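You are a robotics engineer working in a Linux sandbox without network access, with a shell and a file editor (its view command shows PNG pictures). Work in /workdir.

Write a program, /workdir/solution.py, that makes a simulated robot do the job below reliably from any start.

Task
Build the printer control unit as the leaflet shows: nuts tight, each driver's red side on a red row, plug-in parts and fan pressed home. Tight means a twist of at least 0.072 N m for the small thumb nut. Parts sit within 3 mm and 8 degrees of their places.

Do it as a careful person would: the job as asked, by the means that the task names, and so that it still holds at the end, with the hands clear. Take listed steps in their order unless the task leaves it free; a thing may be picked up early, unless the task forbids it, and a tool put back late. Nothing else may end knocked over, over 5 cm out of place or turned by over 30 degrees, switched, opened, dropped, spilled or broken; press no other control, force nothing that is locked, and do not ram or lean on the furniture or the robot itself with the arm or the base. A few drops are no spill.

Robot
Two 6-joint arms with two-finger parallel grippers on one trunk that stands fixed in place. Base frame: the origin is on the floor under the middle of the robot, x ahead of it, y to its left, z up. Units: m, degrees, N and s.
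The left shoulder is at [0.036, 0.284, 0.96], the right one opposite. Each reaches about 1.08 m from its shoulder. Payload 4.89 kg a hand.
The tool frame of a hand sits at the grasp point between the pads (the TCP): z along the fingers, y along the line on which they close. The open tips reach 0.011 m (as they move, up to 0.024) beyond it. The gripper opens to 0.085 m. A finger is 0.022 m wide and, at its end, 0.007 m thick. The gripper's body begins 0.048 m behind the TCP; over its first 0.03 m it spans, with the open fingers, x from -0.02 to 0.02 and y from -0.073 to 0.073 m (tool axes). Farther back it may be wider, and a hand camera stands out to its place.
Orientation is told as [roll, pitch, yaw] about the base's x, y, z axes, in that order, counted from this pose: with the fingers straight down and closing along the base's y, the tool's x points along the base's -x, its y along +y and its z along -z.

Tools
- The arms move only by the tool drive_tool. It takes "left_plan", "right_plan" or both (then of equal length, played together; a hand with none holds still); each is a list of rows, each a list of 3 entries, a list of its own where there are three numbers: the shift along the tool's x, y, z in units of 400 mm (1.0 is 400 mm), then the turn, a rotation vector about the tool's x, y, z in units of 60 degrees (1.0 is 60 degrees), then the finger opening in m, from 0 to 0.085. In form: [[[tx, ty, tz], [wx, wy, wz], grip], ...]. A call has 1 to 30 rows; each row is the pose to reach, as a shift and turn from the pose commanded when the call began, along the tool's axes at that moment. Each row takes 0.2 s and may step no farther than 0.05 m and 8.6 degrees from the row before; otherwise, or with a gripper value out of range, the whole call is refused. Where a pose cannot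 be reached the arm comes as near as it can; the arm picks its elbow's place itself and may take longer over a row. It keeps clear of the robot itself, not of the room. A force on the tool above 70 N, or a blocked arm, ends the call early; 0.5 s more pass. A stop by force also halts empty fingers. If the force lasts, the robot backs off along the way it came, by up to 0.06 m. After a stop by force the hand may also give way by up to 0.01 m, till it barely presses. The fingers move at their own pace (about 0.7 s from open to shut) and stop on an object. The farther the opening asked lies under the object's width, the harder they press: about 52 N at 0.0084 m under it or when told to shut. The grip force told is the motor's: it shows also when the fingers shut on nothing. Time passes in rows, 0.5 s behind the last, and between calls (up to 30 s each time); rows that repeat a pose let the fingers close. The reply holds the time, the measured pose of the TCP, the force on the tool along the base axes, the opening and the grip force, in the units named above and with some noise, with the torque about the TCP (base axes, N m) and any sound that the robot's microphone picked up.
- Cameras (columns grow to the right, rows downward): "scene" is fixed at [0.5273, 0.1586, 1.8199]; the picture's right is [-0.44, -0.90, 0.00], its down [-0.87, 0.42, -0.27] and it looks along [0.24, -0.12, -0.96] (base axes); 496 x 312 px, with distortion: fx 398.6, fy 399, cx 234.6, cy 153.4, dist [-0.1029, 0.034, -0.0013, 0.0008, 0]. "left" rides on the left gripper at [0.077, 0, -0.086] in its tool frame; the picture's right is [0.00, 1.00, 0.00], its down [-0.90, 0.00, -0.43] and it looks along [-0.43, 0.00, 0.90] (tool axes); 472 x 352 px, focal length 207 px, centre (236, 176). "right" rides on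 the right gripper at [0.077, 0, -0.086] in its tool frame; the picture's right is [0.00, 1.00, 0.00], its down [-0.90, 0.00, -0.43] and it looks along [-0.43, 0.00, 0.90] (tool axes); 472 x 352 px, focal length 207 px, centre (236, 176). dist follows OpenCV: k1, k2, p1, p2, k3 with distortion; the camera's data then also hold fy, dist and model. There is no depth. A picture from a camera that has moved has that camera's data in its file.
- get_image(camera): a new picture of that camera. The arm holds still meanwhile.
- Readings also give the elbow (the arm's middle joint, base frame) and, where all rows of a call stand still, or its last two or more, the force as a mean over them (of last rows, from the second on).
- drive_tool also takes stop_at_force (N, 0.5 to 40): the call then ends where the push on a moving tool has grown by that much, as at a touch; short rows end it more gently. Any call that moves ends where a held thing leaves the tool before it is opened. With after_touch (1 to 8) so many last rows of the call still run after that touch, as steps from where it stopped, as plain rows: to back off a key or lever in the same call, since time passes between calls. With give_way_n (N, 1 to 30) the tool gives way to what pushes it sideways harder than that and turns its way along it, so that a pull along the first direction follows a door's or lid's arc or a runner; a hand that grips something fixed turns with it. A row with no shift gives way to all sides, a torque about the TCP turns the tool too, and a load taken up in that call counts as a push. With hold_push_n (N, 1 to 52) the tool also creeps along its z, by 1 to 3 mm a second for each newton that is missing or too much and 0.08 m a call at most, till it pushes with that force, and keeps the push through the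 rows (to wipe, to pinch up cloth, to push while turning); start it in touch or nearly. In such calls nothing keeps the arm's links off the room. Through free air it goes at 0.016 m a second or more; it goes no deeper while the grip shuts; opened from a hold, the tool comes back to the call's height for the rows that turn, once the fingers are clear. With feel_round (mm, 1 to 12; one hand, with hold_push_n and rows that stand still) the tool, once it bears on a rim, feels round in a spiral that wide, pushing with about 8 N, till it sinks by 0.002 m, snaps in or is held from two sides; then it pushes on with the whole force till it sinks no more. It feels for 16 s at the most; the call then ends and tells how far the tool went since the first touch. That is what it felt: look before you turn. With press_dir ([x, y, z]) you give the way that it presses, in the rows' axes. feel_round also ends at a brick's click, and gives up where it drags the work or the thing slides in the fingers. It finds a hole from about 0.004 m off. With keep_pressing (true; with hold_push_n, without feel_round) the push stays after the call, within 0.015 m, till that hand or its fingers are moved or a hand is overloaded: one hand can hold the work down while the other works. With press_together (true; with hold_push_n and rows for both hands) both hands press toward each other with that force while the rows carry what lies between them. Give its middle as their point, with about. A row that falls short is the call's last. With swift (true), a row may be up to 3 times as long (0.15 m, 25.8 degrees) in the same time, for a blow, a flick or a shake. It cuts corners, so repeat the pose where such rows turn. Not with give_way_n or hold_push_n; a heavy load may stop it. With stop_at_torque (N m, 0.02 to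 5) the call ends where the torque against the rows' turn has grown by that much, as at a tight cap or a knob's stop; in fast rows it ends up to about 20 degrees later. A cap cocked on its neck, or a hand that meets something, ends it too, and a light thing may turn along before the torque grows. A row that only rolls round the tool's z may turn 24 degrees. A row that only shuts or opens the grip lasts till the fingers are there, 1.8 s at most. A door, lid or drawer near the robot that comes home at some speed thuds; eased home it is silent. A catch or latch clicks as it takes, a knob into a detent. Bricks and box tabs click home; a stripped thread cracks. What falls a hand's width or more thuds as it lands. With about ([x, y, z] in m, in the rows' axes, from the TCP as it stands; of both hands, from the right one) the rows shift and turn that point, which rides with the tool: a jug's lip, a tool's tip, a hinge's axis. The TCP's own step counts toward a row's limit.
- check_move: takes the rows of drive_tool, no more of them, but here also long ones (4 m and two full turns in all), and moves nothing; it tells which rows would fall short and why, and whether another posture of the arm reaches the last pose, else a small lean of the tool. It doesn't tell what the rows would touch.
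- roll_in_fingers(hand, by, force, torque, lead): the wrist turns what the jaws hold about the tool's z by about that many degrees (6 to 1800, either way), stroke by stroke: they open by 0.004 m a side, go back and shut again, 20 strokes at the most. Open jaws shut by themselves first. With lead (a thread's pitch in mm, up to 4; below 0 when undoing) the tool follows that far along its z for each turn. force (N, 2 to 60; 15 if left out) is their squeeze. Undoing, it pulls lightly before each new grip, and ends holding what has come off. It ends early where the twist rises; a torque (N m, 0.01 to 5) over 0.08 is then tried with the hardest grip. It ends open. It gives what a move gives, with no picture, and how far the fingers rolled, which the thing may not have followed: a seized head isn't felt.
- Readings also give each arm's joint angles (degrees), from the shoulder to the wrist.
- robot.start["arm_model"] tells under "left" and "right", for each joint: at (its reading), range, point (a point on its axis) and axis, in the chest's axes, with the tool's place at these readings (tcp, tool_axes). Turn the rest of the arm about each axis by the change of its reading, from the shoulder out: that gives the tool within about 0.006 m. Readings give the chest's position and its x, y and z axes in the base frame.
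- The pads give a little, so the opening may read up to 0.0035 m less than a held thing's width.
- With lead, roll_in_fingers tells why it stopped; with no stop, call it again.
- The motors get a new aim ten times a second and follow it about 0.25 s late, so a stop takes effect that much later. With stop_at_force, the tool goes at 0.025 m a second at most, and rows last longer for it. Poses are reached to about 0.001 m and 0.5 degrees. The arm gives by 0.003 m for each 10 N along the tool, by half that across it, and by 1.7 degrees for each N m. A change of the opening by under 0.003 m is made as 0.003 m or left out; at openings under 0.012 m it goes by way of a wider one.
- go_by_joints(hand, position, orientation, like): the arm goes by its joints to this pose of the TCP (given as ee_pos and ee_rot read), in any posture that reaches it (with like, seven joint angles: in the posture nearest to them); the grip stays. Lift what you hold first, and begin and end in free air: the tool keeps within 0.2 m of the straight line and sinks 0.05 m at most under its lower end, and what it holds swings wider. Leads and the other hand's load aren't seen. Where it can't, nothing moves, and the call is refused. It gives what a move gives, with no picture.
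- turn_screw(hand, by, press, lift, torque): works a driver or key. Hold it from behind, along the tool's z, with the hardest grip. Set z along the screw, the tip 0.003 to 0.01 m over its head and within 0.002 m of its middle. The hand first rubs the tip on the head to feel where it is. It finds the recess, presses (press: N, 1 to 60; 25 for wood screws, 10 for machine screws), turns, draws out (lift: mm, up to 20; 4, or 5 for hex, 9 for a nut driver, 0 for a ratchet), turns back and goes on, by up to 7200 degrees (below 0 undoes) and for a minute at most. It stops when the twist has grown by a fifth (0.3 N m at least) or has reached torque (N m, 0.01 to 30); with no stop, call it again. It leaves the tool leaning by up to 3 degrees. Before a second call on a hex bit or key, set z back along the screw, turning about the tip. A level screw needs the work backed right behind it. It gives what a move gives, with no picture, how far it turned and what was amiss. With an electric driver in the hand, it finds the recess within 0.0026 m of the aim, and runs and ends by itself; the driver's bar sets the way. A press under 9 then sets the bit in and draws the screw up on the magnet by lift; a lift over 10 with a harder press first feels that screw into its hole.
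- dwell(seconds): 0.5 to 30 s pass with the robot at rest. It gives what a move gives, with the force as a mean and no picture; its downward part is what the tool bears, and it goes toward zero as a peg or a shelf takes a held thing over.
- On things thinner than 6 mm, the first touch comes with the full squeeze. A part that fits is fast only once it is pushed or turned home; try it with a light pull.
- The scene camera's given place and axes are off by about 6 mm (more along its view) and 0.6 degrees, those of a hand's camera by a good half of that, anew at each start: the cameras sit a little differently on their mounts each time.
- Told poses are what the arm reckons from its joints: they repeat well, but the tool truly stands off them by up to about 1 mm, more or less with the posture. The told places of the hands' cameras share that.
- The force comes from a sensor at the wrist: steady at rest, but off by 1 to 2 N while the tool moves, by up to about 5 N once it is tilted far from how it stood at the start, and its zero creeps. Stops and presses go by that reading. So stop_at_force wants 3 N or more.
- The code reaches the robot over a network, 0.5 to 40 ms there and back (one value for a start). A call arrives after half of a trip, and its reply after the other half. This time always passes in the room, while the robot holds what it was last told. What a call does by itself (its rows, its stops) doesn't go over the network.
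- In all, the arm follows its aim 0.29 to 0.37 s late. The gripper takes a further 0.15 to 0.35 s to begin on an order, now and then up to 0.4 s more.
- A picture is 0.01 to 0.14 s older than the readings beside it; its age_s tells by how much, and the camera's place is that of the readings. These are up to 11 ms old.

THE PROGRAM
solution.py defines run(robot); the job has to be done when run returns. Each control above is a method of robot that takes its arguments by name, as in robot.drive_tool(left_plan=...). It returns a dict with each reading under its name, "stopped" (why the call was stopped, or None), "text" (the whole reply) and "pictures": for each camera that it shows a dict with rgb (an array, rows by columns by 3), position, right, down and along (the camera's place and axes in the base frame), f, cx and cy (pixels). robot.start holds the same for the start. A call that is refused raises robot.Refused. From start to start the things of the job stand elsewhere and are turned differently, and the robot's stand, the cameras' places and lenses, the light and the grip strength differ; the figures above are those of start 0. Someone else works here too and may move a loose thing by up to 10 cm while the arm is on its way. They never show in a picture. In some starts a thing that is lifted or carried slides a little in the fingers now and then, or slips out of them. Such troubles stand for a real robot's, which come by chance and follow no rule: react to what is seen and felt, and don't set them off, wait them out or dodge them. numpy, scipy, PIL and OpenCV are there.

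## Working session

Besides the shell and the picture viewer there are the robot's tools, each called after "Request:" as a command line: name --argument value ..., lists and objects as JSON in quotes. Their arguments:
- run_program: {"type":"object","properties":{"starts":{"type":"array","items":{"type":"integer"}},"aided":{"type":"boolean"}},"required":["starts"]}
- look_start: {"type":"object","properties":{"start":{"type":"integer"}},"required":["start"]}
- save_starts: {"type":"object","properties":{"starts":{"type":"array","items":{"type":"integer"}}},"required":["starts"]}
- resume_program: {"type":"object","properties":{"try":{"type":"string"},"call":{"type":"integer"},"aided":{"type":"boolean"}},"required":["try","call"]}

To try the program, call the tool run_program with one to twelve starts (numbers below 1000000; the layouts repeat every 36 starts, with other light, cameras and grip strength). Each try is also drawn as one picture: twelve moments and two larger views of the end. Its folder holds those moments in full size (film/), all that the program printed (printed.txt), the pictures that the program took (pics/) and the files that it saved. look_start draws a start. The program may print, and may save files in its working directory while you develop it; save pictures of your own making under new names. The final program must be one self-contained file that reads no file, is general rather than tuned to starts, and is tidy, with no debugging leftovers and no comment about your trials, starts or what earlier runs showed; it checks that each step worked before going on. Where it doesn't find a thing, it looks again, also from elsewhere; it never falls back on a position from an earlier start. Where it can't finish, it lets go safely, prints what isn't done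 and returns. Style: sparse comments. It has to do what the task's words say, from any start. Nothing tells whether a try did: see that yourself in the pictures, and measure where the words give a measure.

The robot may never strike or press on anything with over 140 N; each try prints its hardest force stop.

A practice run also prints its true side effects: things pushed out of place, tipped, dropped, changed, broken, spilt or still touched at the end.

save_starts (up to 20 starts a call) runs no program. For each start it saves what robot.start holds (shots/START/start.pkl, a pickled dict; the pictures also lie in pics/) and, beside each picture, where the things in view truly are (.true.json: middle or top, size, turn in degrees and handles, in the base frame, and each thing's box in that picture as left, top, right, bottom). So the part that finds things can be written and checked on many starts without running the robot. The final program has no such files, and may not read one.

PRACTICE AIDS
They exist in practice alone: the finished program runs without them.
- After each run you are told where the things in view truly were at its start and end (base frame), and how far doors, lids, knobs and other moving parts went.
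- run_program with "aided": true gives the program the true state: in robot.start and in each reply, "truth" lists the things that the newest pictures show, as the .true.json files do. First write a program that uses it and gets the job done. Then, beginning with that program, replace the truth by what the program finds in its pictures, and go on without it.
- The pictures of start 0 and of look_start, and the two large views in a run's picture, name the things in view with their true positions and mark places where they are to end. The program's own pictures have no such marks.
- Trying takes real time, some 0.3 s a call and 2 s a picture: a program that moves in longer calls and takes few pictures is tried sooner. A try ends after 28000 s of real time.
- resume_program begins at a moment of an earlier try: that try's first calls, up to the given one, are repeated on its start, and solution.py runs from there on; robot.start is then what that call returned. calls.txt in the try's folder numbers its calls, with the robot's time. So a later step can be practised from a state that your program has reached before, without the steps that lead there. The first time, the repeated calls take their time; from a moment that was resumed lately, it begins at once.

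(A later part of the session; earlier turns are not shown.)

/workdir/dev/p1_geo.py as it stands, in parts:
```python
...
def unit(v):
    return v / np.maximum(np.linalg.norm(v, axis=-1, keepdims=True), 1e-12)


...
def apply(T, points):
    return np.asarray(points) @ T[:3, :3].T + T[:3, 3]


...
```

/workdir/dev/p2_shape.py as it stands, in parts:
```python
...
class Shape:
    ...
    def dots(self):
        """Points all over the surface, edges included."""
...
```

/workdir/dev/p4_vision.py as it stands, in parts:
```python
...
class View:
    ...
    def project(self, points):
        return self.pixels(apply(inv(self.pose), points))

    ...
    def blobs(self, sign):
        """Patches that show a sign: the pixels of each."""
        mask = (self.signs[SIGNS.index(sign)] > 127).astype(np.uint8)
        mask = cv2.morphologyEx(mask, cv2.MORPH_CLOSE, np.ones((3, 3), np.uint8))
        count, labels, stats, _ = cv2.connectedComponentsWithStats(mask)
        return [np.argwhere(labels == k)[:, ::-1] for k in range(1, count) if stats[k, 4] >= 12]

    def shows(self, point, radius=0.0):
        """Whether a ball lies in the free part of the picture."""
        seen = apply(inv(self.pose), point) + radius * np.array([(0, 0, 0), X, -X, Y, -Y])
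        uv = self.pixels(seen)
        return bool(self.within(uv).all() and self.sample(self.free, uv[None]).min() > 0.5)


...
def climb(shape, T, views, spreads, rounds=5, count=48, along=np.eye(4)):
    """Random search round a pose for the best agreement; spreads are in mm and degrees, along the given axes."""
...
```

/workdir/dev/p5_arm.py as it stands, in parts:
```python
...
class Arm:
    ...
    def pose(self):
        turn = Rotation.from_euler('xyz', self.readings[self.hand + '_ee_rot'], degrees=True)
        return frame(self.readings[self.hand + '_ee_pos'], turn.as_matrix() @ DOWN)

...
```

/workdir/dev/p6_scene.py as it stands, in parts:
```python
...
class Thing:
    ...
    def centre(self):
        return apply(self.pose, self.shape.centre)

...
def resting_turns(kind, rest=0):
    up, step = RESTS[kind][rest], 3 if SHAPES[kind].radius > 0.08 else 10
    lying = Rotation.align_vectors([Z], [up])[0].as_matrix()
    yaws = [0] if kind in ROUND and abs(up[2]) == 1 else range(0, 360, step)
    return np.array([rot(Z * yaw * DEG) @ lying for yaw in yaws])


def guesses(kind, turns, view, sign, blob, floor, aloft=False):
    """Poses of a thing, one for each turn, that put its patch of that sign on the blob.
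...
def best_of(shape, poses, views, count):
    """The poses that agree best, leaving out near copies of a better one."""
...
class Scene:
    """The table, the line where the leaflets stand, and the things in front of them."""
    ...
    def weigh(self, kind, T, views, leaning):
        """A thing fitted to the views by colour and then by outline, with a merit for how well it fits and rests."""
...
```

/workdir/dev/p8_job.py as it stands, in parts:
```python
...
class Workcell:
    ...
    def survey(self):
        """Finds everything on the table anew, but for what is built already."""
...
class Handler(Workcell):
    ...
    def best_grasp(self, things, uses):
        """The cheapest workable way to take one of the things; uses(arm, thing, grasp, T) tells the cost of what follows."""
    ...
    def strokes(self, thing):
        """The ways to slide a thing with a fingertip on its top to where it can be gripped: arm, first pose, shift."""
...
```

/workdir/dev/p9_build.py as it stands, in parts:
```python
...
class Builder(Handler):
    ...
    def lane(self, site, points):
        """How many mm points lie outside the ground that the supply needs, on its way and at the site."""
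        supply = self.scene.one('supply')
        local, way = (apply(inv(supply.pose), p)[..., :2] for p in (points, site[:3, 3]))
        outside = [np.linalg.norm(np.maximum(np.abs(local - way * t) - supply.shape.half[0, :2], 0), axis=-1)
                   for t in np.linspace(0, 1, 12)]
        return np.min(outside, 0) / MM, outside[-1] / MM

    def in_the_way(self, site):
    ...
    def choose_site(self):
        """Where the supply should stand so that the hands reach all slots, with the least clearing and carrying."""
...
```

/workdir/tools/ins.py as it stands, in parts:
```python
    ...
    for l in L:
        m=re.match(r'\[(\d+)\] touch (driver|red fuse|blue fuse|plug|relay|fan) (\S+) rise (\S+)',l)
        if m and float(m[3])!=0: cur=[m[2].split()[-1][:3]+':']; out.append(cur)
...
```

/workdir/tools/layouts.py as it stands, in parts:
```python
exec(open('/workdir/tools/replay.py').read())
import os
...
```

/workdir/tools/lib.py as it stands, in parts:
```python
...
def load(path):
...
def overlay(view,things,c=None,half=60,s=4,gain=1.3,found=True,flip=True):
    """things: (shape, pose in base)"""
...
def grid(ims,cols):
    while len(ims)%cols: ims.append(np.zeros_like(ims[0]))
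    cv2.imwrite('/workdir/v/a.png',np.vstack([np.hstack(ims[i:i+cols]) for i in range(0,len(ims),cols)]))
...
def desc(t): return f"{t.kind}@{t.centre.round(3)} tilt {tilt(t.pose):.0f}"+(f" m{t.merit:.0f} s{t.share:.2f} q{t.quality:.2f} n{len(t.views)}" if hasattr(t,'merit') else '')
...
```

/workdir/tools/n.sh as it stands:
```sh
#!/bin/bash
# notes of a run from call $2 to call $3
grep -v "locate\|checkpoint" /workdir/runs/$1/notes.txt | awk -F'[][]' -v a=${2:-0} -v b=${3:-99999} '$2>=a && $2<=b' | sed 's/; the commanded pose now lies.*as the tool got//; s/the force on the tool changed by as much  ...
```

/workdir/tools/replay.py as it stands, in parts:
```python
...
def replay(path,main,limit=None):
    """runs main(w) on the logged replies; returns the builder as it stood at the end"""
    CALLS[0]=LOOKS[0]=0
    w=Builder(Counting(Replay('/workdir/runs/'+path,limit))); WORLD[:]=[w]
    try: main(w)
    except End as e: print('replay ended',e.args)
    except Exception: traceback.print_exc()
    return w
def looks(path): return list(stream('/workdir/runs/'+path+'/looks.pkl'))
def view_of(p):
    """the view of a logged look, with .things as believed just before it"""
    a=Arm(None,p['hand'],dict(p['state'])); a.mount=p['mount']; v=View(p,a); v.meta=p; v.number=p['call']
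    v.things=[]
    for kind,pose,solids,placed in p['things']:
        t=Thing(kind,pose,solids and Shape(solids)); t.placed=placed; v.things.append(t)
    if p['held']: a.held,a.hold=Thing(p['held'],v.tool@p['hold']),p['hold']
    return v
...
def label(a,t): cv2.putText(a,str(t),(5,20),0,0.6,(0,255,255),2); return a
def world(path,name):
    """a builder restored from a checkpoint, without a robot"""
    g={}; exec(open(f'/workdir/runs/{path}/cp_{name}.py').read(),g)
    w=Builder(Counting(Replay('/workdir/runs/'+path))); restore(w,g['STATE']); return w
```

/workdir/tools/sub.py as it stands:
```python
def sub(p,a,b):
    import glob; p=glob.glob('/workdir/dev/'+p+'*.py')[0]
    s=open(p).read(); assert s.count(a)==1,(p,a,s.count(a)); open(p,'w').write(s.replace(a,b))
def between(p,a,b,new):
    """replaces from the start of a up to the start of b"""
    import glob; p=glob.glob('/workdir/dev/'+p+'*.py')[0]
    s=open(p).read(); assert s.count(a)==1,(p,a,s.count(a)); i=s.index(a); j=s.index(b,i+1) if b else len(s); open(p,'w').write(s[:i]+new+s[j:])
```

View /workdir/v/a.png

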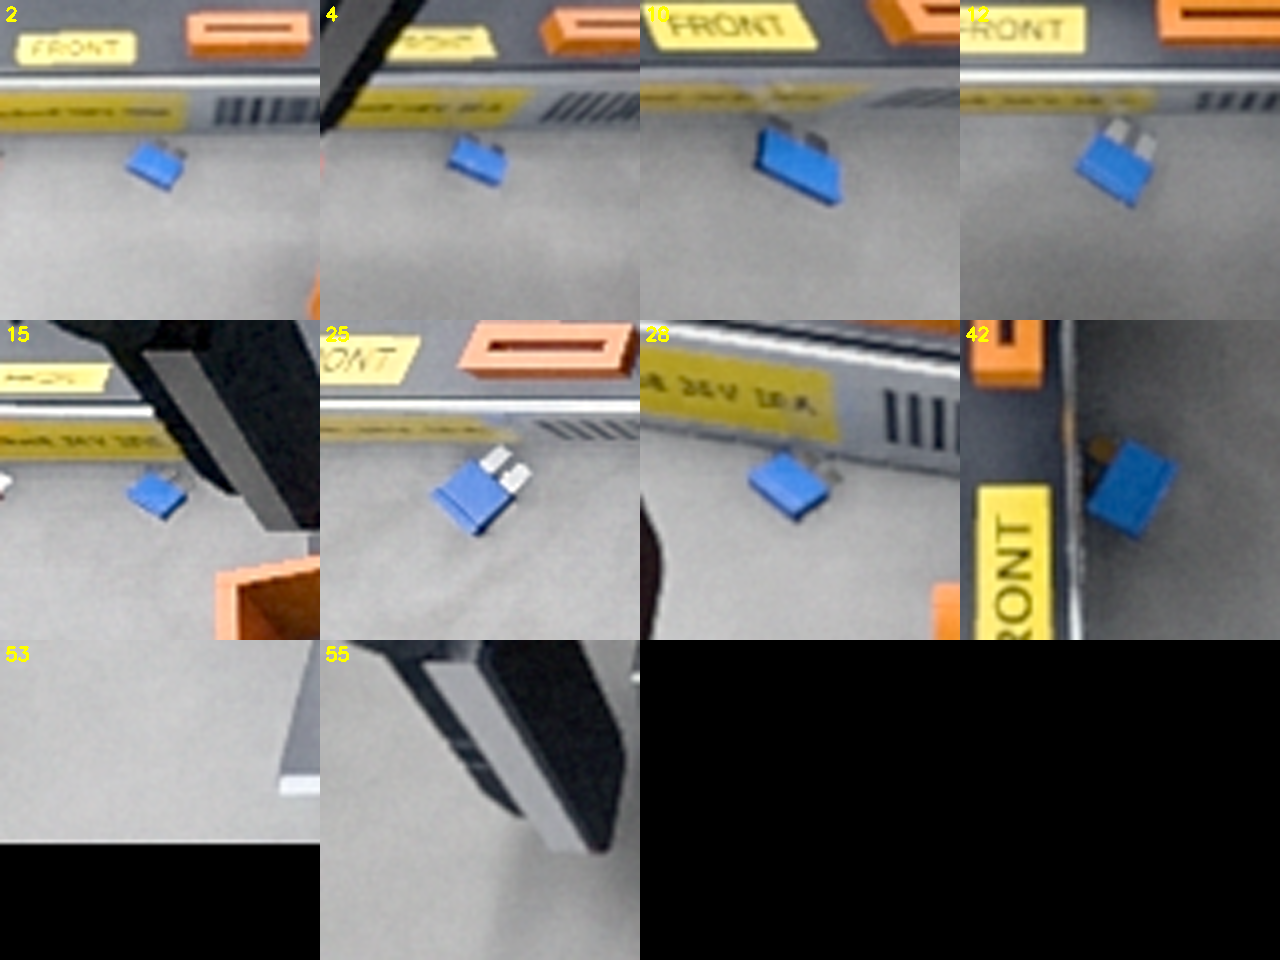

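```bash
cd /workdir; cat > /tmp/e.py <<'E'
exec(open('/workdir/tools/sub.py').read())
between('p9','    def in_the_way(self, site):','    def choose_site(self):','''    def in_the_way(self, site):
        def blocks(thing):
            points = apply(thing.pose, thing.shape.corners if thing.shape.radius < 0.03 else thing.shape.dots[::9])
            (passing, staying), (now, _) = self.lane(site, points), self.lane(self.scene.one('supply').pose, points)
            return (passing < np.minimum(now - 1, 6)).any() or staying.min() < (5 if thing.kind in FIXTURES else 18)

        return [thing for thing in self.scene.things if not thing.placed and blocks(thing)]

''')
E
python3 /tmp/e.py; cat > /tmp/a.py <<'E'
exec(open('/workdir/tools/replay.py').read())
w=replay('031_start49',lambda w:w.survey())
t=time.time(); site=w.choose_site(); print(site[:3,3],[desc(x) for x in w.in_the_way(site)],time.time()-t)
f=w.scene.one('blue fuse'); t=time.time()
p=w.best_grasp([f],lambda *a:0); print(p and (p[0].hand,p[2].use,p[2].cost,p[2].width,p[4]),time.time()-t)
t=time.time(); s=next(w.strokes(f),None); print(s and s[2],time.time()-t)
E
python3 /tmp/a.py
```

```text
[ 0.7755 -0.0254  0.7296] ['fan@[ 0.773 -0.02   0.752] tilt 90 m1801 s0.73 q0.73 n3', 'blue fuse@[0.841 0.08  0.732] tilt 87 m285 s0.86 q0.69 n3', 'red fuse@[0.841 0.149 0.732] tilt 87 m299 s0.89 q0.71 n3'] 3.666205883026123
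('left', 'move', 5.307268032585979, 21.399773153480808, 35) 1.1412181854248047
[-0.03 -0.   -0.  ] 1.3668088912963867
```

```bash
cd /workdir; tools/n.sh 031_start51 140 900 150 | head -120
```

```text
[140] === slot 4 board
[145] descent board set lowest False touched False early 0.5 [-0.1  0.   1.8]
[147] grip width 16.6 of 17.5
[150] hold board 31 q 0.58 0.58 moved [-0.6  0.1 -0.8] [ 0.1 -0.5 -0.3] w 16.6
[152] hold board 32 q 0.58 0.58 moved [ 0.1 -0.  -0.1] [ 0.  -0.1  0. ] w 16.6
[155] touch board 0.0 rise -0.2 [0.3 0.7]
[157] === slot 5 nut
[162] descent nut set lowest False touched False early -0.0 [-0.9  0.3  1. ]
[164] grip width 15.7 of 15.6
[166]    | stopped in row 10: the held thing left the tool 
[166] SETBACK nut Setback('the right arm did not arrive: stopped in row 10: the held thing left the tool; the commanded pose is now the measured one')
[168] lost nut
[170] === slot 5 nut
[175] descent nut set lowest False touched False early -0.3 [-0.4  0.4  0.7]
[177] grip width 15.7 of 15.6
[180] hold nut 36 q 0.68 0.68 moved [ 0.2 -0.   0. ] [-0.  0. -0.] w 15.7
[182] hold nut 37 q 0.64 0.64 moved [ 0.1  0.  -0.1] [0. 0. 0.] w 15.7
[183] touch nut 0.0 rise 4.6 [-0.1  0.1]
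[186]    caught [-2.9  2.7  0.3] 0.2
[189] rolled 360.0 None [-0.   0.3  0. ] z 813.1
[191] rolled 1050.0 None [-0.2  0.1  0. ] z 807.1
[193]    | roll_in_fingers the twist at the wrist rose to the torque asked for 
[193] rolled 743.0 the twist at the wrist rose to the torque asked for [ 0.1 -0.3  0. ] z 809.1
[196] probe nut 0.2
[200]    | roll_in_fingers the twist at the wrist rose to the torque asked for 
[200] rolled 1.0 the twist at the wrist rose to the torque asked for [-0.2  0.1  0. ] z 809.7
[200] === slot 6 nut
[205] descent nut set lowest False touched False early 0.6 [-0.7  0.7 -0.2]
[207] grip width 15.7 of 15.6
[210] hold nut 39 q 0.48 0.48 moved [0.3 0.  0.1] [0. 0. 0.] w 15.7
[212] hold nut 40 q 0.49 0.49 moved [0.1 0.  0.1] [-0.  0.  0.] w 15.7
[215] touch nut 0.0 rise 3.7 [-0.  0.]
[218]    caught [-2.8  3.4  0.8] 0.1
[221] rolled 360.0 None [-0.3  0.4  0. ] z 814.1
[223] rolled 1050.0 None [8.9 2.8 0. ] z 809.5
[225]    | roll_in_fingers the twist at the wrist rose to the torque asked for 
[225] rolled 743.0 the twist at the wrist rose to the torque asked for [-0.6 -2.1  0. ] z 809.5
[228] probe nut 0.3
[232]    | roll_in_fingers the twist at the wrist rose to the torque asked for 
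[232] rolled 0.0 the twist at the wrist rose to the torque asked for [-0.5 -0.1  0. ] z 809.2
[232] === slot 7 nut
[237] descent nut set lowest False touched False early -0.0 [0.1 0.3 0. ]
[239] grip width 16.0 of 15.6
[242] hold nut 42 q 0.43 0.43 moved [ 0.7 -0.   0.2] [ 0.  0. -0.] w 16.0
[244] hold nut 43 q 0.5 0.5 moved [-0.5 -0.1 -0.2] [ 0. -0. -0.] w 16.0
[247] touch nut 0.0 rise 3.8 [0.4 0.6]
[250]    caught [-1.5  4.4  1.5] 0.2
[253] rolled 360.0 None [-0.  -0.1  0. ] z 813.1
[255] rolled 1040.0 None [-0.1  0.4  0. ] z 810.9
[257]    | roll_in_fingers the twist at the wrist rose to the torque asked for 
[257] rolled 768.0 the twist at the wrist rose to the torque asked for [-1.   0.1  0. ] z 810.1
[260] probe nut -0.1
[264]    | roll_in_fingers the twist at the wrist rose to the torque asked for 
[264] rolled 1.0 the twist at the wrist rose to the torque asked for [ 0.3 -0.2  0. ] z 810.2
[264] === slot 8 nut
[277] SETBACK nut Setback('there is no way to take hold of it') pick 
[278] === slot 8 nut
[278] SETBACK nut Setback('there is no way to take hold of it') pick 
[278] === slot 8 nut
[278] SETBACK nut Setback('there is no way to take hold of it') pick 
[278] === slot 8 nut
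[278] SETBACK nut Setback('there is no way to take hold of it') pick 
[278] === slot 8 nut
[278] SETBACK nut Setback('there is no way to take hold of it') pick 
[306] === slot 8 nut
[321] descent nut move lowest True touched True early -1.1 [-1.3  2.5 -0.7]
[324] grip width 12.2 of 15.5
[336] draw out nut True [ 0.4138 -0.0611  0.9822] [-30.  -0.  -0.] [ 0.  0. -1.]
[340] SETBACK nut Missing('it is not to be seen') pick 
[344] === slot 8 nut
[350] draw out nut True [0.241  0.1703 0.8031] [-30.  -0.  -0.] [ 0.  0. -1.]
[354] SETBACK nut Missing('it is not to be seen') pick 
[361] === slot 8 nut
[367] draw out nut True [0.9665 0.1684 0.9062] [-30.  -0.  -0.] [ 0.  0. -1.]
[373] draw out nut True [-0.1333  0.4614  1.2702] [-30.  -0.  -0.] [ 0.  0. -1.]
[379] draw out nut True [ 0.1774 -0.4003  0.8564] [-30.  -0.  -0.] [ 0.  0. -1.]
[385] draw out nut True [-0.1625  0.4851  0.9737] [-30.  -0.  -0.] [ 0.  0. -1.]
[393] draw out nut True [0.4865 0.369  0.9084] [-30.  -0.  -0.] [ 0.  0. -1.]
[399] draw out nut True [ 0.62   -0.5925  1.1622] [-30.  -0.  -0.] [ 0.  0. -1.]
[403] SETBACK nut Missing('it is not to be seen') pick 
[406] === slot 8 nut
[412] draw out nut True [ 0.552  -0.2092  0.6923] [-30.  -0.  -0.] [ 0.  0. -1.]
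[418] draw out nut True [-0.1917  0.3652  1.0698] [-21.2132 -21.2132  -0.    ] [ 0.  0. -1.]
[431] descent nut set lowest False touched False early -0.3 [-0.1  0.6 -1.1]
[433] grip width 12.2 of 15.6
[436] hold nut 89 q 0.21 0.21 moved [-0.2 -0.  -0.1] [ 0. -0. -0.] w 12.2
[440]   second look [0.08, 0.3, 0.23, 0.23] 3.8
[441] hold nut 90 q 0.08 0.23 moved [0.7 0.  0.2] [ 0.  0. -0.] w 12.2
[443] hold nut 92 q 0.24 0.24 moved [1.4 0.  0.5] [-0.  0.  0.] w 12.2
[447] touch nut 0.0 rise 5.0 [-0.  -0.5]
[450]    caught [-0.1  0.8  0.7] -1.1
[451]    |  ['the right tool went since the first touch: [0.0007, 0.0004, 0.0]']
[452]   felt: rise 5.1
[455]    caught [-1.4  3.   0.6] 2.1
[458] hold nut 93 q 0.23 0.23 moved [-0.1 -0.   0. ] [ 0.  0. -0.] w 12.2
[460] hold nut 94 q 0.24 0.24 moved [0.4 0.  0.1] [-0.  0.  0.] w 12.2
[461] touch nut 0.0 rise 4.9 [ 0.2 -0.5]
[464]    caught [0.8 0.7 0.6] -0.7
[465]    | stopped in row 3: it sank and bears again, or is held from two sides ['the right tool went since the first touch: [0.0039, -0.0027, -0.0061
[465]   felt: rise -1.1
[468]    caught [0.7 1.5 0.5] -0.7
[471] hold nut 95 q 0.27 0.27 moved [-0.1  0.   0. ] [0. 0. 0.] w 12.2
[473] hold nut 96 q 0.25 0.25 moved [-0.  0.  0.] [0. 0. 0.] w 12.2
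[474] touch nut 0.0 rise 4.6 [ 0.  -0.4]
[477]    caught [0.1 0.6 0.6] -0.8
[478]    | stopped in row 3: it sank and bears again, or is held from two sides ['the right tool went since the first touch: [0.0081, -0.0013, -0.0061
[478]   felt: rise -1.2
[481]    caught [0.1 0.3 0. ] -0.7
[482] SETBACK nut Setback('it does not go in') insert 
[490] memory MB 380 cpu 13615
```

```bash
cd /workdir; cat > /tmp/a.py <<'E'
exec(open('/workdir/tools/replay.py').read())
L=looks('031_start51')
ims=[]
for i,p in enumerate(L[:-1]):
    if not (166<p['call']<172 or 264<p['call']<430): continue
    v=view_of(p); after=view_of(L[i+1]).things
    nuts=[t for t in after if t.kind=='nut' and not t.placed]
    before=[t for t in v.things if t.kind=='nut' and not t.placed]
    print(p['call'],p['hand'][0],[(t.centre.round(3).tolist(),t.pose[:3,2].round(1).tolist()) for t in nuts] if p['call']>200 else len(nuts))
    t=(nuts or before)
    if t and p['call'] in (267,270,273,277,317,331,333,340,347,364,427,415):
        t=min(t,key=lambda t:np.linalg.norm(t.centre-v.pose[:3,3]))
        ims.append(label(overlay(v,[t.solid],half=50,s=3,found=False),p['call']))
grid(ims[:12],4)
E
python3 /tmp/a.py | cut -c1-150
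```

```text
170 r 4
266 r [([0.964, -0.128, 0.736], [0.0, -0.0, 1.0])]
268 r [([0.965, -0.13, 0.737], [-0.3, 1.0, 0.0])]
272 l [([0.965, -0.13, 0.737], [-0.3, 1.0, 0.0])]
277 r [([0.965, -0.13, 0.737], [-0.3, 0.9, -0.0])]
282 l [([0.965, -0.13, 0.737], [-0.3, 0.9, -0.0])]
284 l [([0.965, -0.13, 0.737], [-0.3, 0.9, -0.0])]
286 l [([0.965, -0.13, 0.737], [-0.3, 0.9, -0.0])]
288 l [([0.965, -0.13, 0.737], [-0.3, 0.9, -0.0])]
290 l [([0.965, -0.13, 0.737], [-0.3, 0.9, -0.0])]
292 l [([0.965, -0.13, 0.737], [-0.3, 0.9, -0.0])]
295 r [([0.965, -0.13, 0.737], [-0.3, 0.9, -0.0])]
297 r [([0.965, -0.13, 0.737], [-0.3, 0.9, -0.0])]
299 r [([0.965, -0.13, 0.737], [-0.3, 0.9, -0.0])]
301 r [([0.965, -0.13, 0.737], [-0.3, 0.9, -0.0])]
303 r [([0.965, -0.13, 0.737], [-0.3, 0.9, -0.0])]
305 r [([0.966, -0.13, 0.737], [-0.4, 0.9, -0.0])]
309 r [([0.965, -0.129, 0.737], [-0.3, 0.9, -0.0])]
314 l [([0.965, -0.128, 0.736], [-0.0, -0.0, 1.0])]
318 r [([0.901, -0.23, 0.736], [-0.0, 0.0, 1.0])]
332 r [([0.901, -0.23, 0.736], [-0.0, 0.0, 1.0])]
334 r [([0.87, -0.232, 0.737], [-0.2, 1.0, -0.0])]
340 r []
344 r [([0.888, -0.231, 0.735], [0.0, 0.0, 1.0])]
346 r [([0.887, -0.233, 0.737], [0.1, 1.0, 0.0])]
348 r [([0.858, -0.232, 0.738], [0.0, 1.0, 0.0])]
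354 r []
357 r []
359 r []
361 r [([0.875, -0.23, 0.736], [-0.0, 0.0, 1.0])]
363 r [([0.875, -0.231, 0.737], [-0.1, 1.0, 0.0])]
365 r [([0.846, -0.231, 0.737], [-0.0, 1.0, 0.0])]
371 r [([0.83, -0.232, 0.737], [0.1, 1.0, -0.0])]
377 r [([0.813, -0.232, 0.737], [0.0, 1.0, -0.0])]
383 r [([0.793, -0.232, 0.737], [0.0, 1.0, -0.0])]
389 r [([0.808, -0.232, 0.737], [0.1, 1.0, -0.0])]
391 r [([0.779, -0.232, 0.737], [0.1, 1.0, 0.0])]
397 r [([0.764, -0.232, 0.737], [0.0, 1.0, 0.0])]
403 r []
406 r [([0.78, -0.232, 0.737], [-0.0, 1.0, 0.0])]
408 r [([0.781, -0.231, 0.736], [0.0, -0.0, 1.0])]
410 r [([0.751, -0.232, 0.737], [-0.0, 1.0, 0.0])]
416 r [([0.742, -0.252, 0.737], [0.0, 1.0, 0.0])]
422 r [([0.759, -0.235, 0.737], [1.0, -0.1, -0.0])]
425 l [([0.76, -0.237, 0.736], [-0.0, -0.0, 1.0])]
428 r []
```

View /workdir/v/a.png

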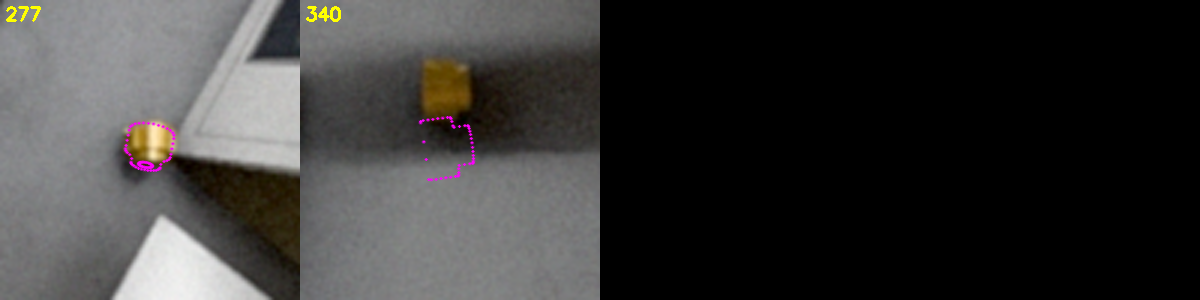

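```bash
cd /workdir; cat dev/p4_vision.py
```

```text
# ---------------------------------------------------------------- seeing

OPPONENT = np.array([[0.3, 0.59, 0.11], [0.7, -0.7, 0], [0.4, 0.4, -0.8]], np.float32)
HUES = {  # middle and half width in degrees, least saturation
    'red': (357, 14, 0.13), 'blue': (220, 24, 0.19), 'green': (143, 32, 0.11), 'warm': (47, 15, 0.13), 'orange': (23, 10, 0.15)}
EXPLAINED = {  # the colours that may show a sign
    'red': ('red', 'orange'), 'blue': ('blue',), 'green': ('green',), 'orange': ('orange', 'red', 'brass'),
    'warm': ('yellow', 'brass', 'pins', 'gold', 'orange'), 'bright': ('white', 'steel', 'pale', 'case', 'gold')}


def edge_channels():
    """For each pair of inner and outer colour, the mix of channels that steps down across their edge."""
    value = LOOK_OF @ OPPONENT.T
    step = value[:, None] - value[None]
    coloured = np.linalg.norm(step[..., 1:], axis=-1) > 30
    coloured[TINT['hole']] = coloured[:, TINT['hole']] = False
    channel = unit(step * np.where(coloured[..., None], (0.15, 1, 1), (1, 0, 0)))
    unsigned = ~coloured & (np.abs(step[..., 0]) < 50)
    channel[unsigned] = (1, 0, 0)
    return channel, unsigned


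CHANNEL, UNSIGNED = edge_channels()


def ramp(value, low, high):
    return np.clip((value - low) / (high - low), 0, 1)


def neutral(rgb):
    """The picture with its commonest tint made grey."""
    some = rgb[::4, ::4].reshape(-1, 3)
    some = some[(some.min(1) > 45) & (some.max(1) < 245)]
    cast, ratio = np.zeros(3), np.log(some / some.mean(1, keepdims=True))
    for width in (0.25, 0.12, 0.06, 0.04):
        grey = np.linalg.norm(ratio - cast, axis=1) < width
        cast = np.median(ratio[grey], 0) if grey.sum() > 50 else cast
    return np.minimum(rgb * np.exp(cast.max() - cast).astype(np.float32), 255)


def streak(degrees, half=18):
    end = np.round(half * np.array([np.cos(degrees * DEG), np.sin(degrees * DEG)])).astype(int)
    return cv2.line(np.zeros((2 * half + 1,) * 2, np.uint8), (half - end).tolist(), (half + end).tolist(), 1)


class View:
    """A picture from a hand's camera."""

    def __init__(self, picture, arm):
        rgb = neutral(picture['rgb'].astype(np.float32))
        self.rgb, self.image = rgb.round().astype(np.uint8), rgb @ OPPONENT.T
        self.f, self.centre = picture['f'], np.array([picture['cx'], picture['cy']]) - 0.5
        self.size = np.array(self.rgb.shape[1::-1])
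        told = Rotation.from_matrix(np.stack([picture[k] for k in ('right', 'down', 'along')], 1)).as_matrix()
        self.arm, self.tool = arm, frame(arm.pose[:3, 3], told @ CAMERA[:3, :3].T)
        self.gripper = gripper(round(max(arm.width, 0), 1))

    @property
    def pose(self):
        return self.tool @ self.arm.mount

    def pixels(self, points):
        """Picture coordinates of points in the camera's frame."""
        return self.centre + self.f * points[..., :2] / np.maximum(points[..., 2:], 1e-3)

    def project(self, points):
        return self.pixels(apply(inv(self.pose), points))

    def rays(self, uv):
        return unit(np.concatenate([(uv - self.centre) / self.f, np.ones_like(uv[..., :1], float)], -1))

    def on_plane(self, uv, z):
        pose = self.pose
        ray = self.rays(np.asarray(uv, float)) @ pose[:3, :3].T
        return pose[:3, 3] + ray * (np.expand_dims(z, -1) - pose[2, 3]) / np.minimum(ray[..., 2:], -1e-3)

    def within(self, uv, margin=2):
        return ((uv >= margin) & (uv <= self.size - 1 - margin)).all(-1)

    @staticmethod
    def sample(image, uv):
        uv = uv.astype(np.float32)
        return cv2.remap(image, uv[..., 0], uv[..., 1], cv2.INTER_LINEAR)

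    def painted(self, things, step=3):
        """The colour that these shapes, posed in the base frame, give each pixel; -1 where there is none."""
        uv = np.mgrid[1:self.size[1]:step, 1:self.size[0]:step][::-1].transpose(1, 2, 0)
        depth, tint = first_hit([(shape, inv(self.pose) @ T) for shape, T in things], self.rays(uv.reshape(-1, 2)))
        tint = np.where(np.isfinite(depth), tint, -1).reshape(uv.shape[:2]).repeat(step, 0).repeat(step, 1)
        return np.pad(tint, (0, 2), 'edge')[:self.size[1], :self.size[0]]

    def discount(self, things):
        """Lets the colours that these shapes explain speak neither for nor against anything else."""
        def near(mask):
            return cv2.dilate(mask.astype(np.uint8), np.ones((7, 7), np.uint8)) > 0

        tint, hue = self.painted(things, 2), self.hsv[0]
        laminate = (tint == TINT['pcb']) & (self.signs[SIGNS.index('green')] > 127)
        for sign, colours in EXPLAINED.items():
            explained, shown = near(np.isin(tint, [TINT[colour] for colour in colours])), self.signs[SIGNS.index(sign)]
            if sign == 'green' and laminate.any():
                explained |= near(tint == TINT['pcb']) & (hue > np.percentile(hue[laminate], 70) - 15)
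            shown[explained] = np.minimum(shown[explained], 110)
        vars(self).pop('evidence', None)
        self.blobs.cache_clear()

    def hsv(self):
        return cv2.split(cv2.cvtColor(cv2.GaussianBlur(self.rgb.astype(np.float32), (0, 0), 0.6), cv2.COLOR_RGB2HSV))

    def free(self):
        """Mask of the pixels that the hand leaves free."""
        return (self.painted([(self.gripper, self.tool)]) < 0).astype(np.float32)

    def signs(self):
        """For each of SIGNS, how much each pixel shows it, from 0 to 255."""
        hue, saturation, value = self.hsv
        strength = saturation * value / (value / 4 + 90)
        vivid, maps = ramp(strength, 0.2, 0.4), []
        for middle, half, least in HUES.values():
            tinted = strength * ramp(np.abs((hue - middle + 180) % 360 - 180), half + 4, half - 3)
            nearby = cv2.dilate(tinted, np.ones((5, 5), np.uint8))
            maps.append(ramp(tinted, least, least + 0.2) * ramp(tinted / (nearby + 1e-3), 0.35, 0.7))
        light = self.image[..., 0]
        filled = np.where(self.free > 0, light, np.median(light[self.free > 0]))
        ground = cv2.medianBlur(np.clip(filled, 0, 255).astype(np.uint8), 51).astype(np.float32)
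        smooth = cv2.medianBlur(light.astype(np.uint8), 3)
        around = np.max([cv2.morphologyEx(smooth, cv2.MORPH_OPEN, streak(a)) for a in range(0, 180, 15)], 0).astype(np.float32)
        bright = ramp((light - around) / np.clip(np.minimum(0.7 * around + 15, 255 - around), 25, None), 0.12, 0.45) * (1 - vivid)
        dark = ramp(1 - light / (ground + 1), 0.15, 0.5)
        odd = ramp(np.abs(light - ground) / (ground + 20), 0.03, 0.25) * (1 - vivid)
        return (np.array(maps + [bright, dark, odd]) * self.free * 255).astype(np.uint8)

    def evidence(self):
        """The signs, one above the other. Glare counts a little for any colour, and orange for its neighbours."""
        share = np.eye(len(SIGNS), dtype=np.float32)
        share[:5, SIGNS.index('bright')] = 0.35
        share[[SIGNS.index('red'), SIGNS.index('warm')], SIGNS.index('orange')] = 0.45
        return np.minimum(np.tensordot(share, self.signs, 1), 255).astype(np.uint8).reshape(-1, self.size[0])

    @functools.lru_cache(maxsize=72)
    def blobs(self, sign):
        """Patches that show a sign: the pixels of each."""
        mask = (self.signs[SIGNS.index(sign)] > 127).astype(np.uint8)
        mask = cv2.morphologyEx(mask, cv2.MORPH_CLOSE, np.ones((3, 3), np.uint8))
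        count, labels, stats, _ = cv2.connectedComponentsWithStats(mask)
        return [np.argwhere(labels == k)[:, ::-1] for k in range(1, count) if stats[k, 4] >= 12]

    def shows(self, point, radius=0.0):
        """Whether a ball lies in the free part of the picture."""
        seen = apply(inv(self.pose), point) + radius * np.array([(0, 0, 0), X, -X, Y, -Y])
        uv = self.pixels(seen)
        return bool(self.within(uv).all() and self.sample(self.free, uv[None]).min() > 0.5)


def first_hit(things, rays):
    """Depth and colour that rays from the camera meet; things are (shape, pose in the camera)."""
    depth, tint = np.full(len(rays), np.inf), np.zeros(len(rays), int)
    for shape, T in things:
        centre = apply(T, shape.centre)
        some = np.flatnonzero(centre @ centre - (rays @ centre) ** 2 < shape.radius ** 2)
        if len(some):
            d, solid = shape.cast(inv(T)[:3, 3], rays[some] @ T[:3, :3])
            nearer = d < depth[some]
            depth[some[nearer]], tint[some[nearer]] = d[nearer], shape.tint[solid[nearer]]
    return depth, tint


def skin_counts(shape, poses, view):
    """What each patch of the shape's skin counts in this view, for each pose."""
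    _, normals, tint, counts = shape.skin
    sight = np.einsum('nij,ni->nj', poses[:, :3, :3], view.pose[:3, 3] - poses[:, :3, 3]) - shape.centre
    counts, bright = counts[(sight @ DIRECTIONS.T).argmax(1)], tint == TINT['white']
    counts[:, bright] *= ramp(poses[:, 2, :3] @ normals[bright].T, 0.1, 0.5)
    return counts


def agreement(shape, poses, views):
    """For each pose, the area in mm2 whose colour agrees less the area where it doesn't, and their sum."""
    points, _, tint, _ = shape.skin
    score, area = np.zeros((2, len(poses)))
    for view in views:
        T = (inv(view.pose) @ poses).astype(np.float32)
        seen = T[:, :3, :3] @ points.T + T[:, :3, 3:]
        scale = np.float32(view.f) / np.maximum(seen[:, 2], np.float32(1e-3))
        u, v = (seen[:, k] * scale + np.float32(view.centre[k]) for k in (0, 1))
        counts = skin_counts(shape, poses, view) * cv2.remap(view.free, u, v, cv2.INTER_NEAREST)
        rows = np.clip(v, 0, view.size[1] - 1) + SIGN_OF[tint] * view.size[1]
        shown = cv2.remap(view.evidence, u, rows.astype(np.float32), cv2.INTER_LINEAR) / np.float32(255)
        score, area = score + 2 * (counts * (shown - BAR_OF[tint])).sum(1), area + counts.sum(1)
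    return score, area


def climb(shape, T, views, spreads, rounds=5, count=48, along=np.eye(4)):
    """Random search round a pose for the best agreement; spreads are in mm and degrees, along the given axes."""
    spreads, random = np.array(spreads) * np.repeat((MM, DEG), 3), np.random.default_rng(1)
    for scale in 0.65 ** np.arange(rounds):
        steps = random.normal(size=(count, 6)) * spreads * scale @ np.kron(np.eye(2), along[:3, :3].T)
        steps[0] = 0
        poses = np.tile(T, (count, 1, 1))
        poses[:, :3, :3] = Rotation.from_rotvec(steps[:, 3:]).as_matrix() @ T[:3, :3]
        poses[:, :3, 3] = apply(T, shape.centre) + steps[:, :3] - poses[:, :3, :3] @ shape.centre
        score, area = agreement(shape, poses, views)
        T = poses[score.argmax()]
    return T, score.max(), score.max() / max(area[score.argmax()], 1)


def find_edges(view, shape, T, others, reach):
    """Looks for the shape's outline within reach pixels of where the pose T (in the camera) puts it."""
    points, out, solid, weight = shape.outline(inv(T)[:3, 3], (1.6 if shape.radius < 0.04 else 3) / view.f)
    seen = apply(T, points)
    uv = view.pixels(seen)
    normal = unit(view.pixels(apply(T, points + out * 1e-4)) - uv)
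    keep = view.within(uv, reach + 2) & (seen[:, 2] > 0.02)
    points, solid, weight, seen, uv, normal = (a[keep] for a in (points, solid, weight, seen, uv, normal))
    things, distance, inner = [(shape, T)] + others, np.linalg.norm(seen, axis=1), shape.tint[solid]
    depth_in, tint_in = first_hit(things, view.rays(uv - normal * 0.7))
    depth_out, outer = first_hit(things, view.rays(uv + normal * 1.0))
    keep = (tint_in == inner) & (outer != inner) & (depth_out > distance - 3 * MM) & (depth_in > distance - 6 * MM)
    if shape is not view.gripper:
        for side in BOTH:
            keep &= np.isinf(first_hit([(view.gripper, inv(view.arm.mount))], view.rays(uv + normal * side))[0])
    points, weight, uv, normal, inner, outer = (a[keep] for a in (points, weight, uv, normal, inner, outer))
    if not len(points):
        return points, uv, normal, weight, weight
    offsets = np.arange(-reach - 2, reach + 2.1, 0.5)
    profile = view.sample(view.image, uv[:, None] + normal[:, None] * offsets[:, None])
    profile = (profile * CHANNEL[inner, outer][:, None]).sum(-1).astype(np.float32)
    slope = cv2.filter2D(profile, -1, np.array([[0.1, 0.25, 0.2, 0, -0.2, -0.25, -0.1]], np.float32))
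    slope = np.where(UNSIGNED[inner, outer][:, None], np.abs(slope), slope)
    left, mid, right = slope[:, 2:-4], slope[:, 3:-3], slope[:, 4:-2]
    score = np.where((mid >= left) & (mid > right), mid, 0) * np.exp(-(offsets[3:-3] / reach) ** 2)
    best, row = score.argmax(1), np.arange(len(points))
    left, mid, right = left[row, best], mid[row, best], right[row, best]
    offset = offsets[3:-3][best] + 0.25 * (right - left) / np.maximum(2 * mid - left - right, 1e-6)
    strength = np.where(score[row, best] > 0, mid, 0)
    offset = np.where(strength > 0, offset, 0)
    return points, uv + normal * offset[:, None], normal, weight, strength ** 2 / (strength ** 2 + 6 ** 2)


class Fit:
    """Least squares on outlines.

    Each term is (view, shape, pose in that camera as a function of x, other things in the base frame).
    x has a zero-mean prior with the given spreads. quality is the share of the outline that was found.
    """

    def __init__(self, terms, spreads, reaches):
        def errors(x):
            return np.concatenate([((view.pixels(apply(pose(x), f[0])) - f[1]) * f[2]).sum(1)
                                   for (view, _, pose, _), f in zip(terms, found)])

        x = np.zeros(len(spreads))
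        for reach in reaches:
            found = [find_edges(view, shape, pose(x), [(s, inv(view.pose) @ T) for s, T in others], reach)
                     for view, shape, pose, others in terms]
            weight, clear = (np.concatenate([f[k] for f in found]) for k in (3, 4))
            error, step = errors(x), np.zeros(len(x))
            J = np.stack([(errors(x + change * 1e-3) - error) / 1e-3 for change in np.diag(spreads)], 1)
            for scale in reach * np.array([1, 0.6, 0.4, 0.3, 0.25]):
                w = weight * clear / (1 + ((error + J @ step) / scale) ** 2) ** 2
                step = -np.linalg.solve(J.T @ (J * w[:, None]) + np.eye(len(x)), J.T @ (w * error) + x / spreads)
            x = x + step * spreads
        self.x, self.support = x, (weight * clear * np.exp(-errors(x) ** 2 / 0.8)).sum()
        self.length = max(weight.sum(), 10)
        self.quality = self.support / self.length


def refine(shape, T, views, spreads, others=(), pivot=None, reaches=(4, 2.5, 2), riders=()):
    """Fits a pose to the outline, and to that of the riders on it. spreads, in mm and degrees, count along and about the pivot's axes."""
    pivot, solids = frame(apply(T, shape.centre)) if pivot is None else pivot, [(shape, T), *riders]

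    def moved(start, pose):
        rest = inv(pivot) @ pose
        return lambda x: start @ frame(x[:3], rot(x[3:])) @ rest

    terms = [(view, solid[0], moved(inv(view.pose) @ pivot, solid[1]), [*others, *(other for other in solids if other is not solid)])
             for view in views for solid in solids]
    fit = Fit(terms, np.array(spreads) * np.repeat((MM, DEG), 3), reaches)
    fit.pose = moved(pivot, T)(fit.x)
    return fit
```

```bash
cd /workdir; tools/n.sh 031_start47 40 60 130; tools/n.sh 031_start47 275 420 130 | grep -v "caught\|   |" | head -50
```

```text
[45] descent nut set lowest False touched False early 0.3 [0.2 0.3 0.3]
[47] grip width 16.0 of 15.6
[49]    | stopped in row 5: the held thing left the tool 
[49] SETBACK None Setback('the right arm did not arrive: stopped in row 5: the held thing left the tool; the commanded pose is now
[50] lost nut
[52] site [ 0.7878 -0.0496  0.729 ] ['fan', 'driver', 'nut', 'nut']
[57] descent nut set lowest False touched False early 0.0 [ 0.3 -0.2  0.2]
[59] grip width 16.0 of 15.6
[275] probe nut 0.6
[279] rolled 0.0 the twist at the wrist rose to the torque asked for [-0.2  0.1  0. ] z 809.5
[279] === slot 7 nut
[288] descent nut set lowest False touched False early 0.6 [-0.4  0.7  0.2]
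[290] grip width 16.0 of 15.6
[293] hold nut 49 q 0.31 0.31 moved [1.9 0.  0.6] [-0.  0.  0.] w 16.0
[295] hold nut 50 q 0.33 0.33 moved [0.5 0.  0.2] [-0.  0.  0.] w 16.0
[296] touch nut 0.0 rise 4.3 [ 0.4 -0.4]
[300]   felt: rise -1.8
[306] rolled 360.0 None [-0.4 -0.6  0. ] z 809.5
[308] rolled 1040.0 None [-0.2  0.1  0. ] z 813.7
[310] rolled 900.0 None [ 0.6 -0.8  0. ] z 809.2
[312] rolled 900.0 None [-0.9  1.4  0. ] z 810.8
[314] rolled 900.0 None [ 0.6 -0.7  0. ] z 812.7
[317] probe nut -0.1
[321] rolled 90.0 None [1.7 0.2 0. ] z 809.8
[323] rolled 930.0 None [-1.9  0.7  0. ] z 809.3
[325] rolled 900.0 None [ 0.6 -0.8  0. ] z 810.0
[327] rolled 900.0 None [ 0.4 -0.7  0. ] z 810.2
[329] rolled 900.0 None [-0.4  0.7  0. ] z 812.6
[332] probe nut -0.1
[336] rolled 90.0 None [-0.3 -1.6  0. ] z 810.0
[338] rolled 930.0 None [0.1 1.4 0. ] z 809.9
[339] rolled -300.0 it has come off its thread and is still held [0.1 0.  0. ] z 814.8
[342] SETBACK nut Setback('it is not home') fill 
[349] === slot 7 nut
[354] descent nut set lowest False touched False early 0.5 [-0.5  0.7  0.1]
[356] grip width 16.0 of 15.6
[360] hold nut 52 q 0.38 0.38 moved [-0.3 -0.  -0.1] [ 0. -0. -0.] w 16.0
[362] hold nut 53 q 0.38 0.38 moved [-0.2 -0.  -0. ] [ 0. -0.  0.] w 16.0
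[366] touch nut 0.0 rise 4.9 [0.1 0.3]
[370]   felt: rise -1.2
[376] rolled 360.0 None [-1.6 -0.2  0. ] z 809.7
[378] rolled 1050.0 None [0.8 0.  0. ] z 810.3
[380] rolled 910.0 None [ 0.2 -0.3  0. ] z 812.4
[382] rolled 900.0 None [-0.6 -0.6  0. ] z 810.3
[384] rolled 900.0 None [1.2 0.  0. ] z 810.5
[387] probe nut 0.1
[391] rolled 90.0 None [-0.2 -0.5  0. ] z 811.0
[393] rolled 930.0 None [0.2 0.7 0. ] z 809.7
[395] rolled 900.0 None [0.9 0.4 0. ] z 810.2
[397] rolled 900.0 None [-1.8 -0.3  0. ] z 809.9
[399] rolled 900.0 None [1.3 0.7 0. ] z 810.9
[402] probe nut -0.0
[406] rolled 90.0 None [ 0.6 -0.2  0. ] z 810.1
[408] rolled 930.0 None [ 0.1 -0.9  0. ] z 811.9
[409] rolled -310.0 it has come off its thread and is still held [-0.1 -0.1  0. ] z 817.6
[412] SETBACK nut Setback('it is not home') fill 
[419] === slot 7 nut
```

```bash
cd /workdir; cat > /tmp/nuts.py <<'E'
exec(open('/workdir/tools/replay.py').read())
D=[]
for run in ('031_start47','031_start51','031_start46','031_start49','031_start50','031_start52','030_start40','030_start42','030_start44','030_start45'):
    L=looks(run); table=world(run,'placed').scene.table
    for i,p in enumerate(L[:-1]):
        if i<12: continue
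        if p['held']=='nut': D.append((run,'held',p,table,None)); continue
        if p['held']: continue
        v=view_of(p)
        for k,T,_,placed in L[i+1]['things']+p['things']:
            c=apply(T,SHAPES[k].centre) if k=='nut' else None
            if k=='nut' and not placed and np.linalg.norm(c-v.pose[:3,3])<0.2 and v.shows(c,0.012) and c[2]<table+0.015:
                if not any(d[2] is p and np.linalg.norm(d[4]-c)<0.03 for d in D): D.append((run,'table',p,table,c))
pickle.dump(D,open('/tmp/nuts.pkl','wb')); print(len(D),sum(d[1]=='held' for d in D))
E
python3 /tmp/nuts.py; cat > /tmp/a.py <<'E'
exec(open('/workdir/tools/replay.py').read())
D=pickle.load(open('/tmp/nuts.pkl','rb'))
RESTS['nut']=[Z,-Z,X,unit(np.array([0.85,0,0.53]))]
R=[]
for n,(run,what,p,table,c) in enumerate(D):
    if what!='table': continue
    v=view_of(p); sc=Scene(); sc.table,sc.back=table,1.2; sc.things=[t for t in v.things if np.linalg.norm(t.centre-c)>0.012]
    bl=[b for b in v.blobs('warm') if np.linalg.norm(b.mean(0)-v.project(c))<14 and len(b)>80]
    if not bl: continue
    blob=max(bl,key=len); out=[]
    for rest in range(4):
        poses=guesses('nut',resting_turns('nut',rest),v,'warm',blob,table)
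        th=[sc.weigh('nut',climb(SHAPES['nut'],T,[v],(1.5,1.5,0,0,0,5),2,20)[0],[v],False) for T in best_of(SHAPES['nut'],poses,[v],2)]
        t=max(th,key=lambda t:t.merit); out.append((t.merit-25*(rest==0),t.quality,t.share,t.pose))
    el=np.degrees(np.arccos(unit(v.pose[:3,3]-c)[2]))
    R.append((n,run,p['call'],el,out))
pickle.dump(R,open('/tmp/nutfits.pkl','wb'))
for n,run,call,el,out in R:
    m=np.array([o[0] for o in out]); q=np.array([o[1] for o in out])
    if run[-2:] in('47','51') and call>264 or m.argmax()!=0 or m[0]-m[1:].max()<10: print(n,run[-2:],call,'%.0f'%el,m.round(0),q.round(2))
print(len(R))
E
python3 /tmp/a.py
```

```text
263 107
0 47 42 28 [216. 217. 209. 184.] [0.62 0.65 0.63 0.59]
2 47 52 26 [157. 198. 182. 171.] [0.35 0.57 0.5  0.47]
3 47 54 21 [163. 182. 147. 150.] [0.54 0.63 0.38 0.43]
4 47 54 29 [215. 217. 197. 165.] [0.61 0.62 0.56 0.43]
5 47 67 34 [152. 197. 157. 132.] [0.38 0.57 0.41 0.28]
7 47 99 6 [225. 240. 166. 160.] [0.88 0.93 0.54 0.48]
8 47 102 28 [142. 187. 155. 162.] [0.37 0.57 0.4  0.52]
10 47 211 20 [186. 192. 172. 174.] [0.53 0.51 0.48 0.48]
11 47 211 36 [162. 200. 160. 162.] [0.42 0.64 0.35 0.39]
16 47 241 28 [163. 200. 171. 167.] [0.52 0.59 0.46 0.47]
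17 47 243 9 [212. 249. 168. 158.] [0.68 0.89 0.53 0.43]
18 47 243 27 [207. 217. 199. 180.] [0.62 0.61 0.54 0.45]
23 47 282 62 [187. 218. 198. 170.] [0.52 0.62 0.52 0.38]
24 47 285 28 [156. 181. 154. 154.] [0.51 0.59 0.41 0.44]
27 47 351 28 [145. 141. 146. 145.] [0.44 0.46 0.41 0.43]
30 47 421 28 [144. 168. 144. 143.] [0.4  0.52 0.39 0.4 ]
33 47 488 28 [122. 152. 145. 144.] [0.29 0.47 0.39 0.4 ]
34 47 490 63 [177. 205. 173. 168.] [0.51 0.6  0.45 0.43]
35 47 492 28 [173. 204. 191. 181.] [0.42 0.59 0.5  0.53]
41 47 580 28 [148. 142. 152. 146.] [0.47 0.46 0.45 0.46]
44 47 682 28 [167. 186. 182. 172.] [0.55 0.59 0.51 0.5 ]
47 47 751 27 [135. 167. 152. 155.] [0.36 0.55 0.44 0.44]
48 47 753 63 [177. 198. 181. 169.] [0.51 0.57 0.5  0.43]
49 47 756 33 [155. 177. 195. 163.] [0.51 0.51 0.55 0.41]
52 47 822 28 [148. 174. 148. 146.] [0.47 0.54 0.41 0.41]
53 47 824 63 [160. 201. 171. 141.] [0.44 0.6  0.5  0.41]
59 47 909 28 [134. 154. 153. 152.] [0.42 0.47 0.4  0.43]
65 51 68 19 [205. 199. 183. 178.] [0.64 0.6  0.52 0.53]
72 51 170 18 [190. 175. 155. 185.] [0.5  0.36 0.23 0.38]
77 51 202 29 [206. 208. 188. 157.] [0.63 0.62 0.53 0.4 ]
80 51 234 29 [207. 210. 194. 161.] [0.64 0.62 0.56 0.41]
83 51 268 55 [163. 178. 179. 168.] [0.43 0.47 0.49 0.45]
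84 51 309 22 [142. 161. 182. 169.] [0.44 0.45 0.53 0.47]
86 51 318 40 [146. 151. 179. 162.] [0.4  0.39 0.51 0.43]
87 51 332 45 [ 68.  87. 143. 108.] [0.24 0.23 0.46 0.37]
89 51 334 30 [177. 200. 224. 187.] [0.5  0.56 0.64 0.45]
91 51 346 30 [168. 181. 187. 168.] [0.43 0.51 0.55 0.38]
94 51 361 23 [146. 144. 179. 154.] [0.37 0.39 0.52 0.36]
95 51 363 29 [137. 170. 189. 187.] [0.38 0.52 0.52 0.53]
100 51 389 34 [ 97. 142. 178. 134.] [0.36 0.48 0.69 0.4 ]
104 51 408 30 [186. 201. 221. 216.] [0.52 0.54 0.58 0.59]
107 51 422 33 [ 84. 114. 122. 186.] [0.4  0.37 0.41 0.71]
108 51 425 41 [192. 201. 188. 227.] [0.54 0.6  0.53 0.71]
109 51 428 31 [169. 158. 167. 199.] [0.51 0.45 0.45 0.58]
120 46 181 28 [227. 220. 194. 165.] [0.78 0.7  0.58 0.59]
131 49 55 18 [239. 235. 184. 173.] [0.71 0.68 0.49 0.43]
133 49 143 27 [227. 220. 209. 171.] [0.69 0.66 0.63 0.54]
143 49 253 26 [217. 213. 199. 172.] [0.67 0.65 0.64 0.59]
147 50 28 28 [174. 179. 180. 159.] [0.56 0.52 0.48 0.49]
149 50 101 44 [180. 168. 172. 153.] [0.51 0.45 0.49 0.32]
150 50 117 30 [194. 205. 192. 161.] [0.58 0.61 0.53 0.46]
155 50 248 28 [171. 186. 188. 165.] [0.54 0.53 0.57 0.5 ]
156 50 250 28 [176. 175. 171. 157.] [0.5  0.53 0.47 0.46]
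185 52 241 38 [233. 190. 224. 187.] [0.64 0.43 0.6  0.46]
199 40 179 5 [252. 253. 153. 148.] [0.89 0.81 0.5  0.44]
206 40 244 6 [258. 251. 161. 150.] [0.92 0.83 0.53 0.43]
231 44 83 10 [210. 207. 145. 163.] [0.62 0.57 0.35 0.47]
233 44 155 28 [194. 194. 183. 147.] [0.61 0.59 0.52 0.39]
137
```

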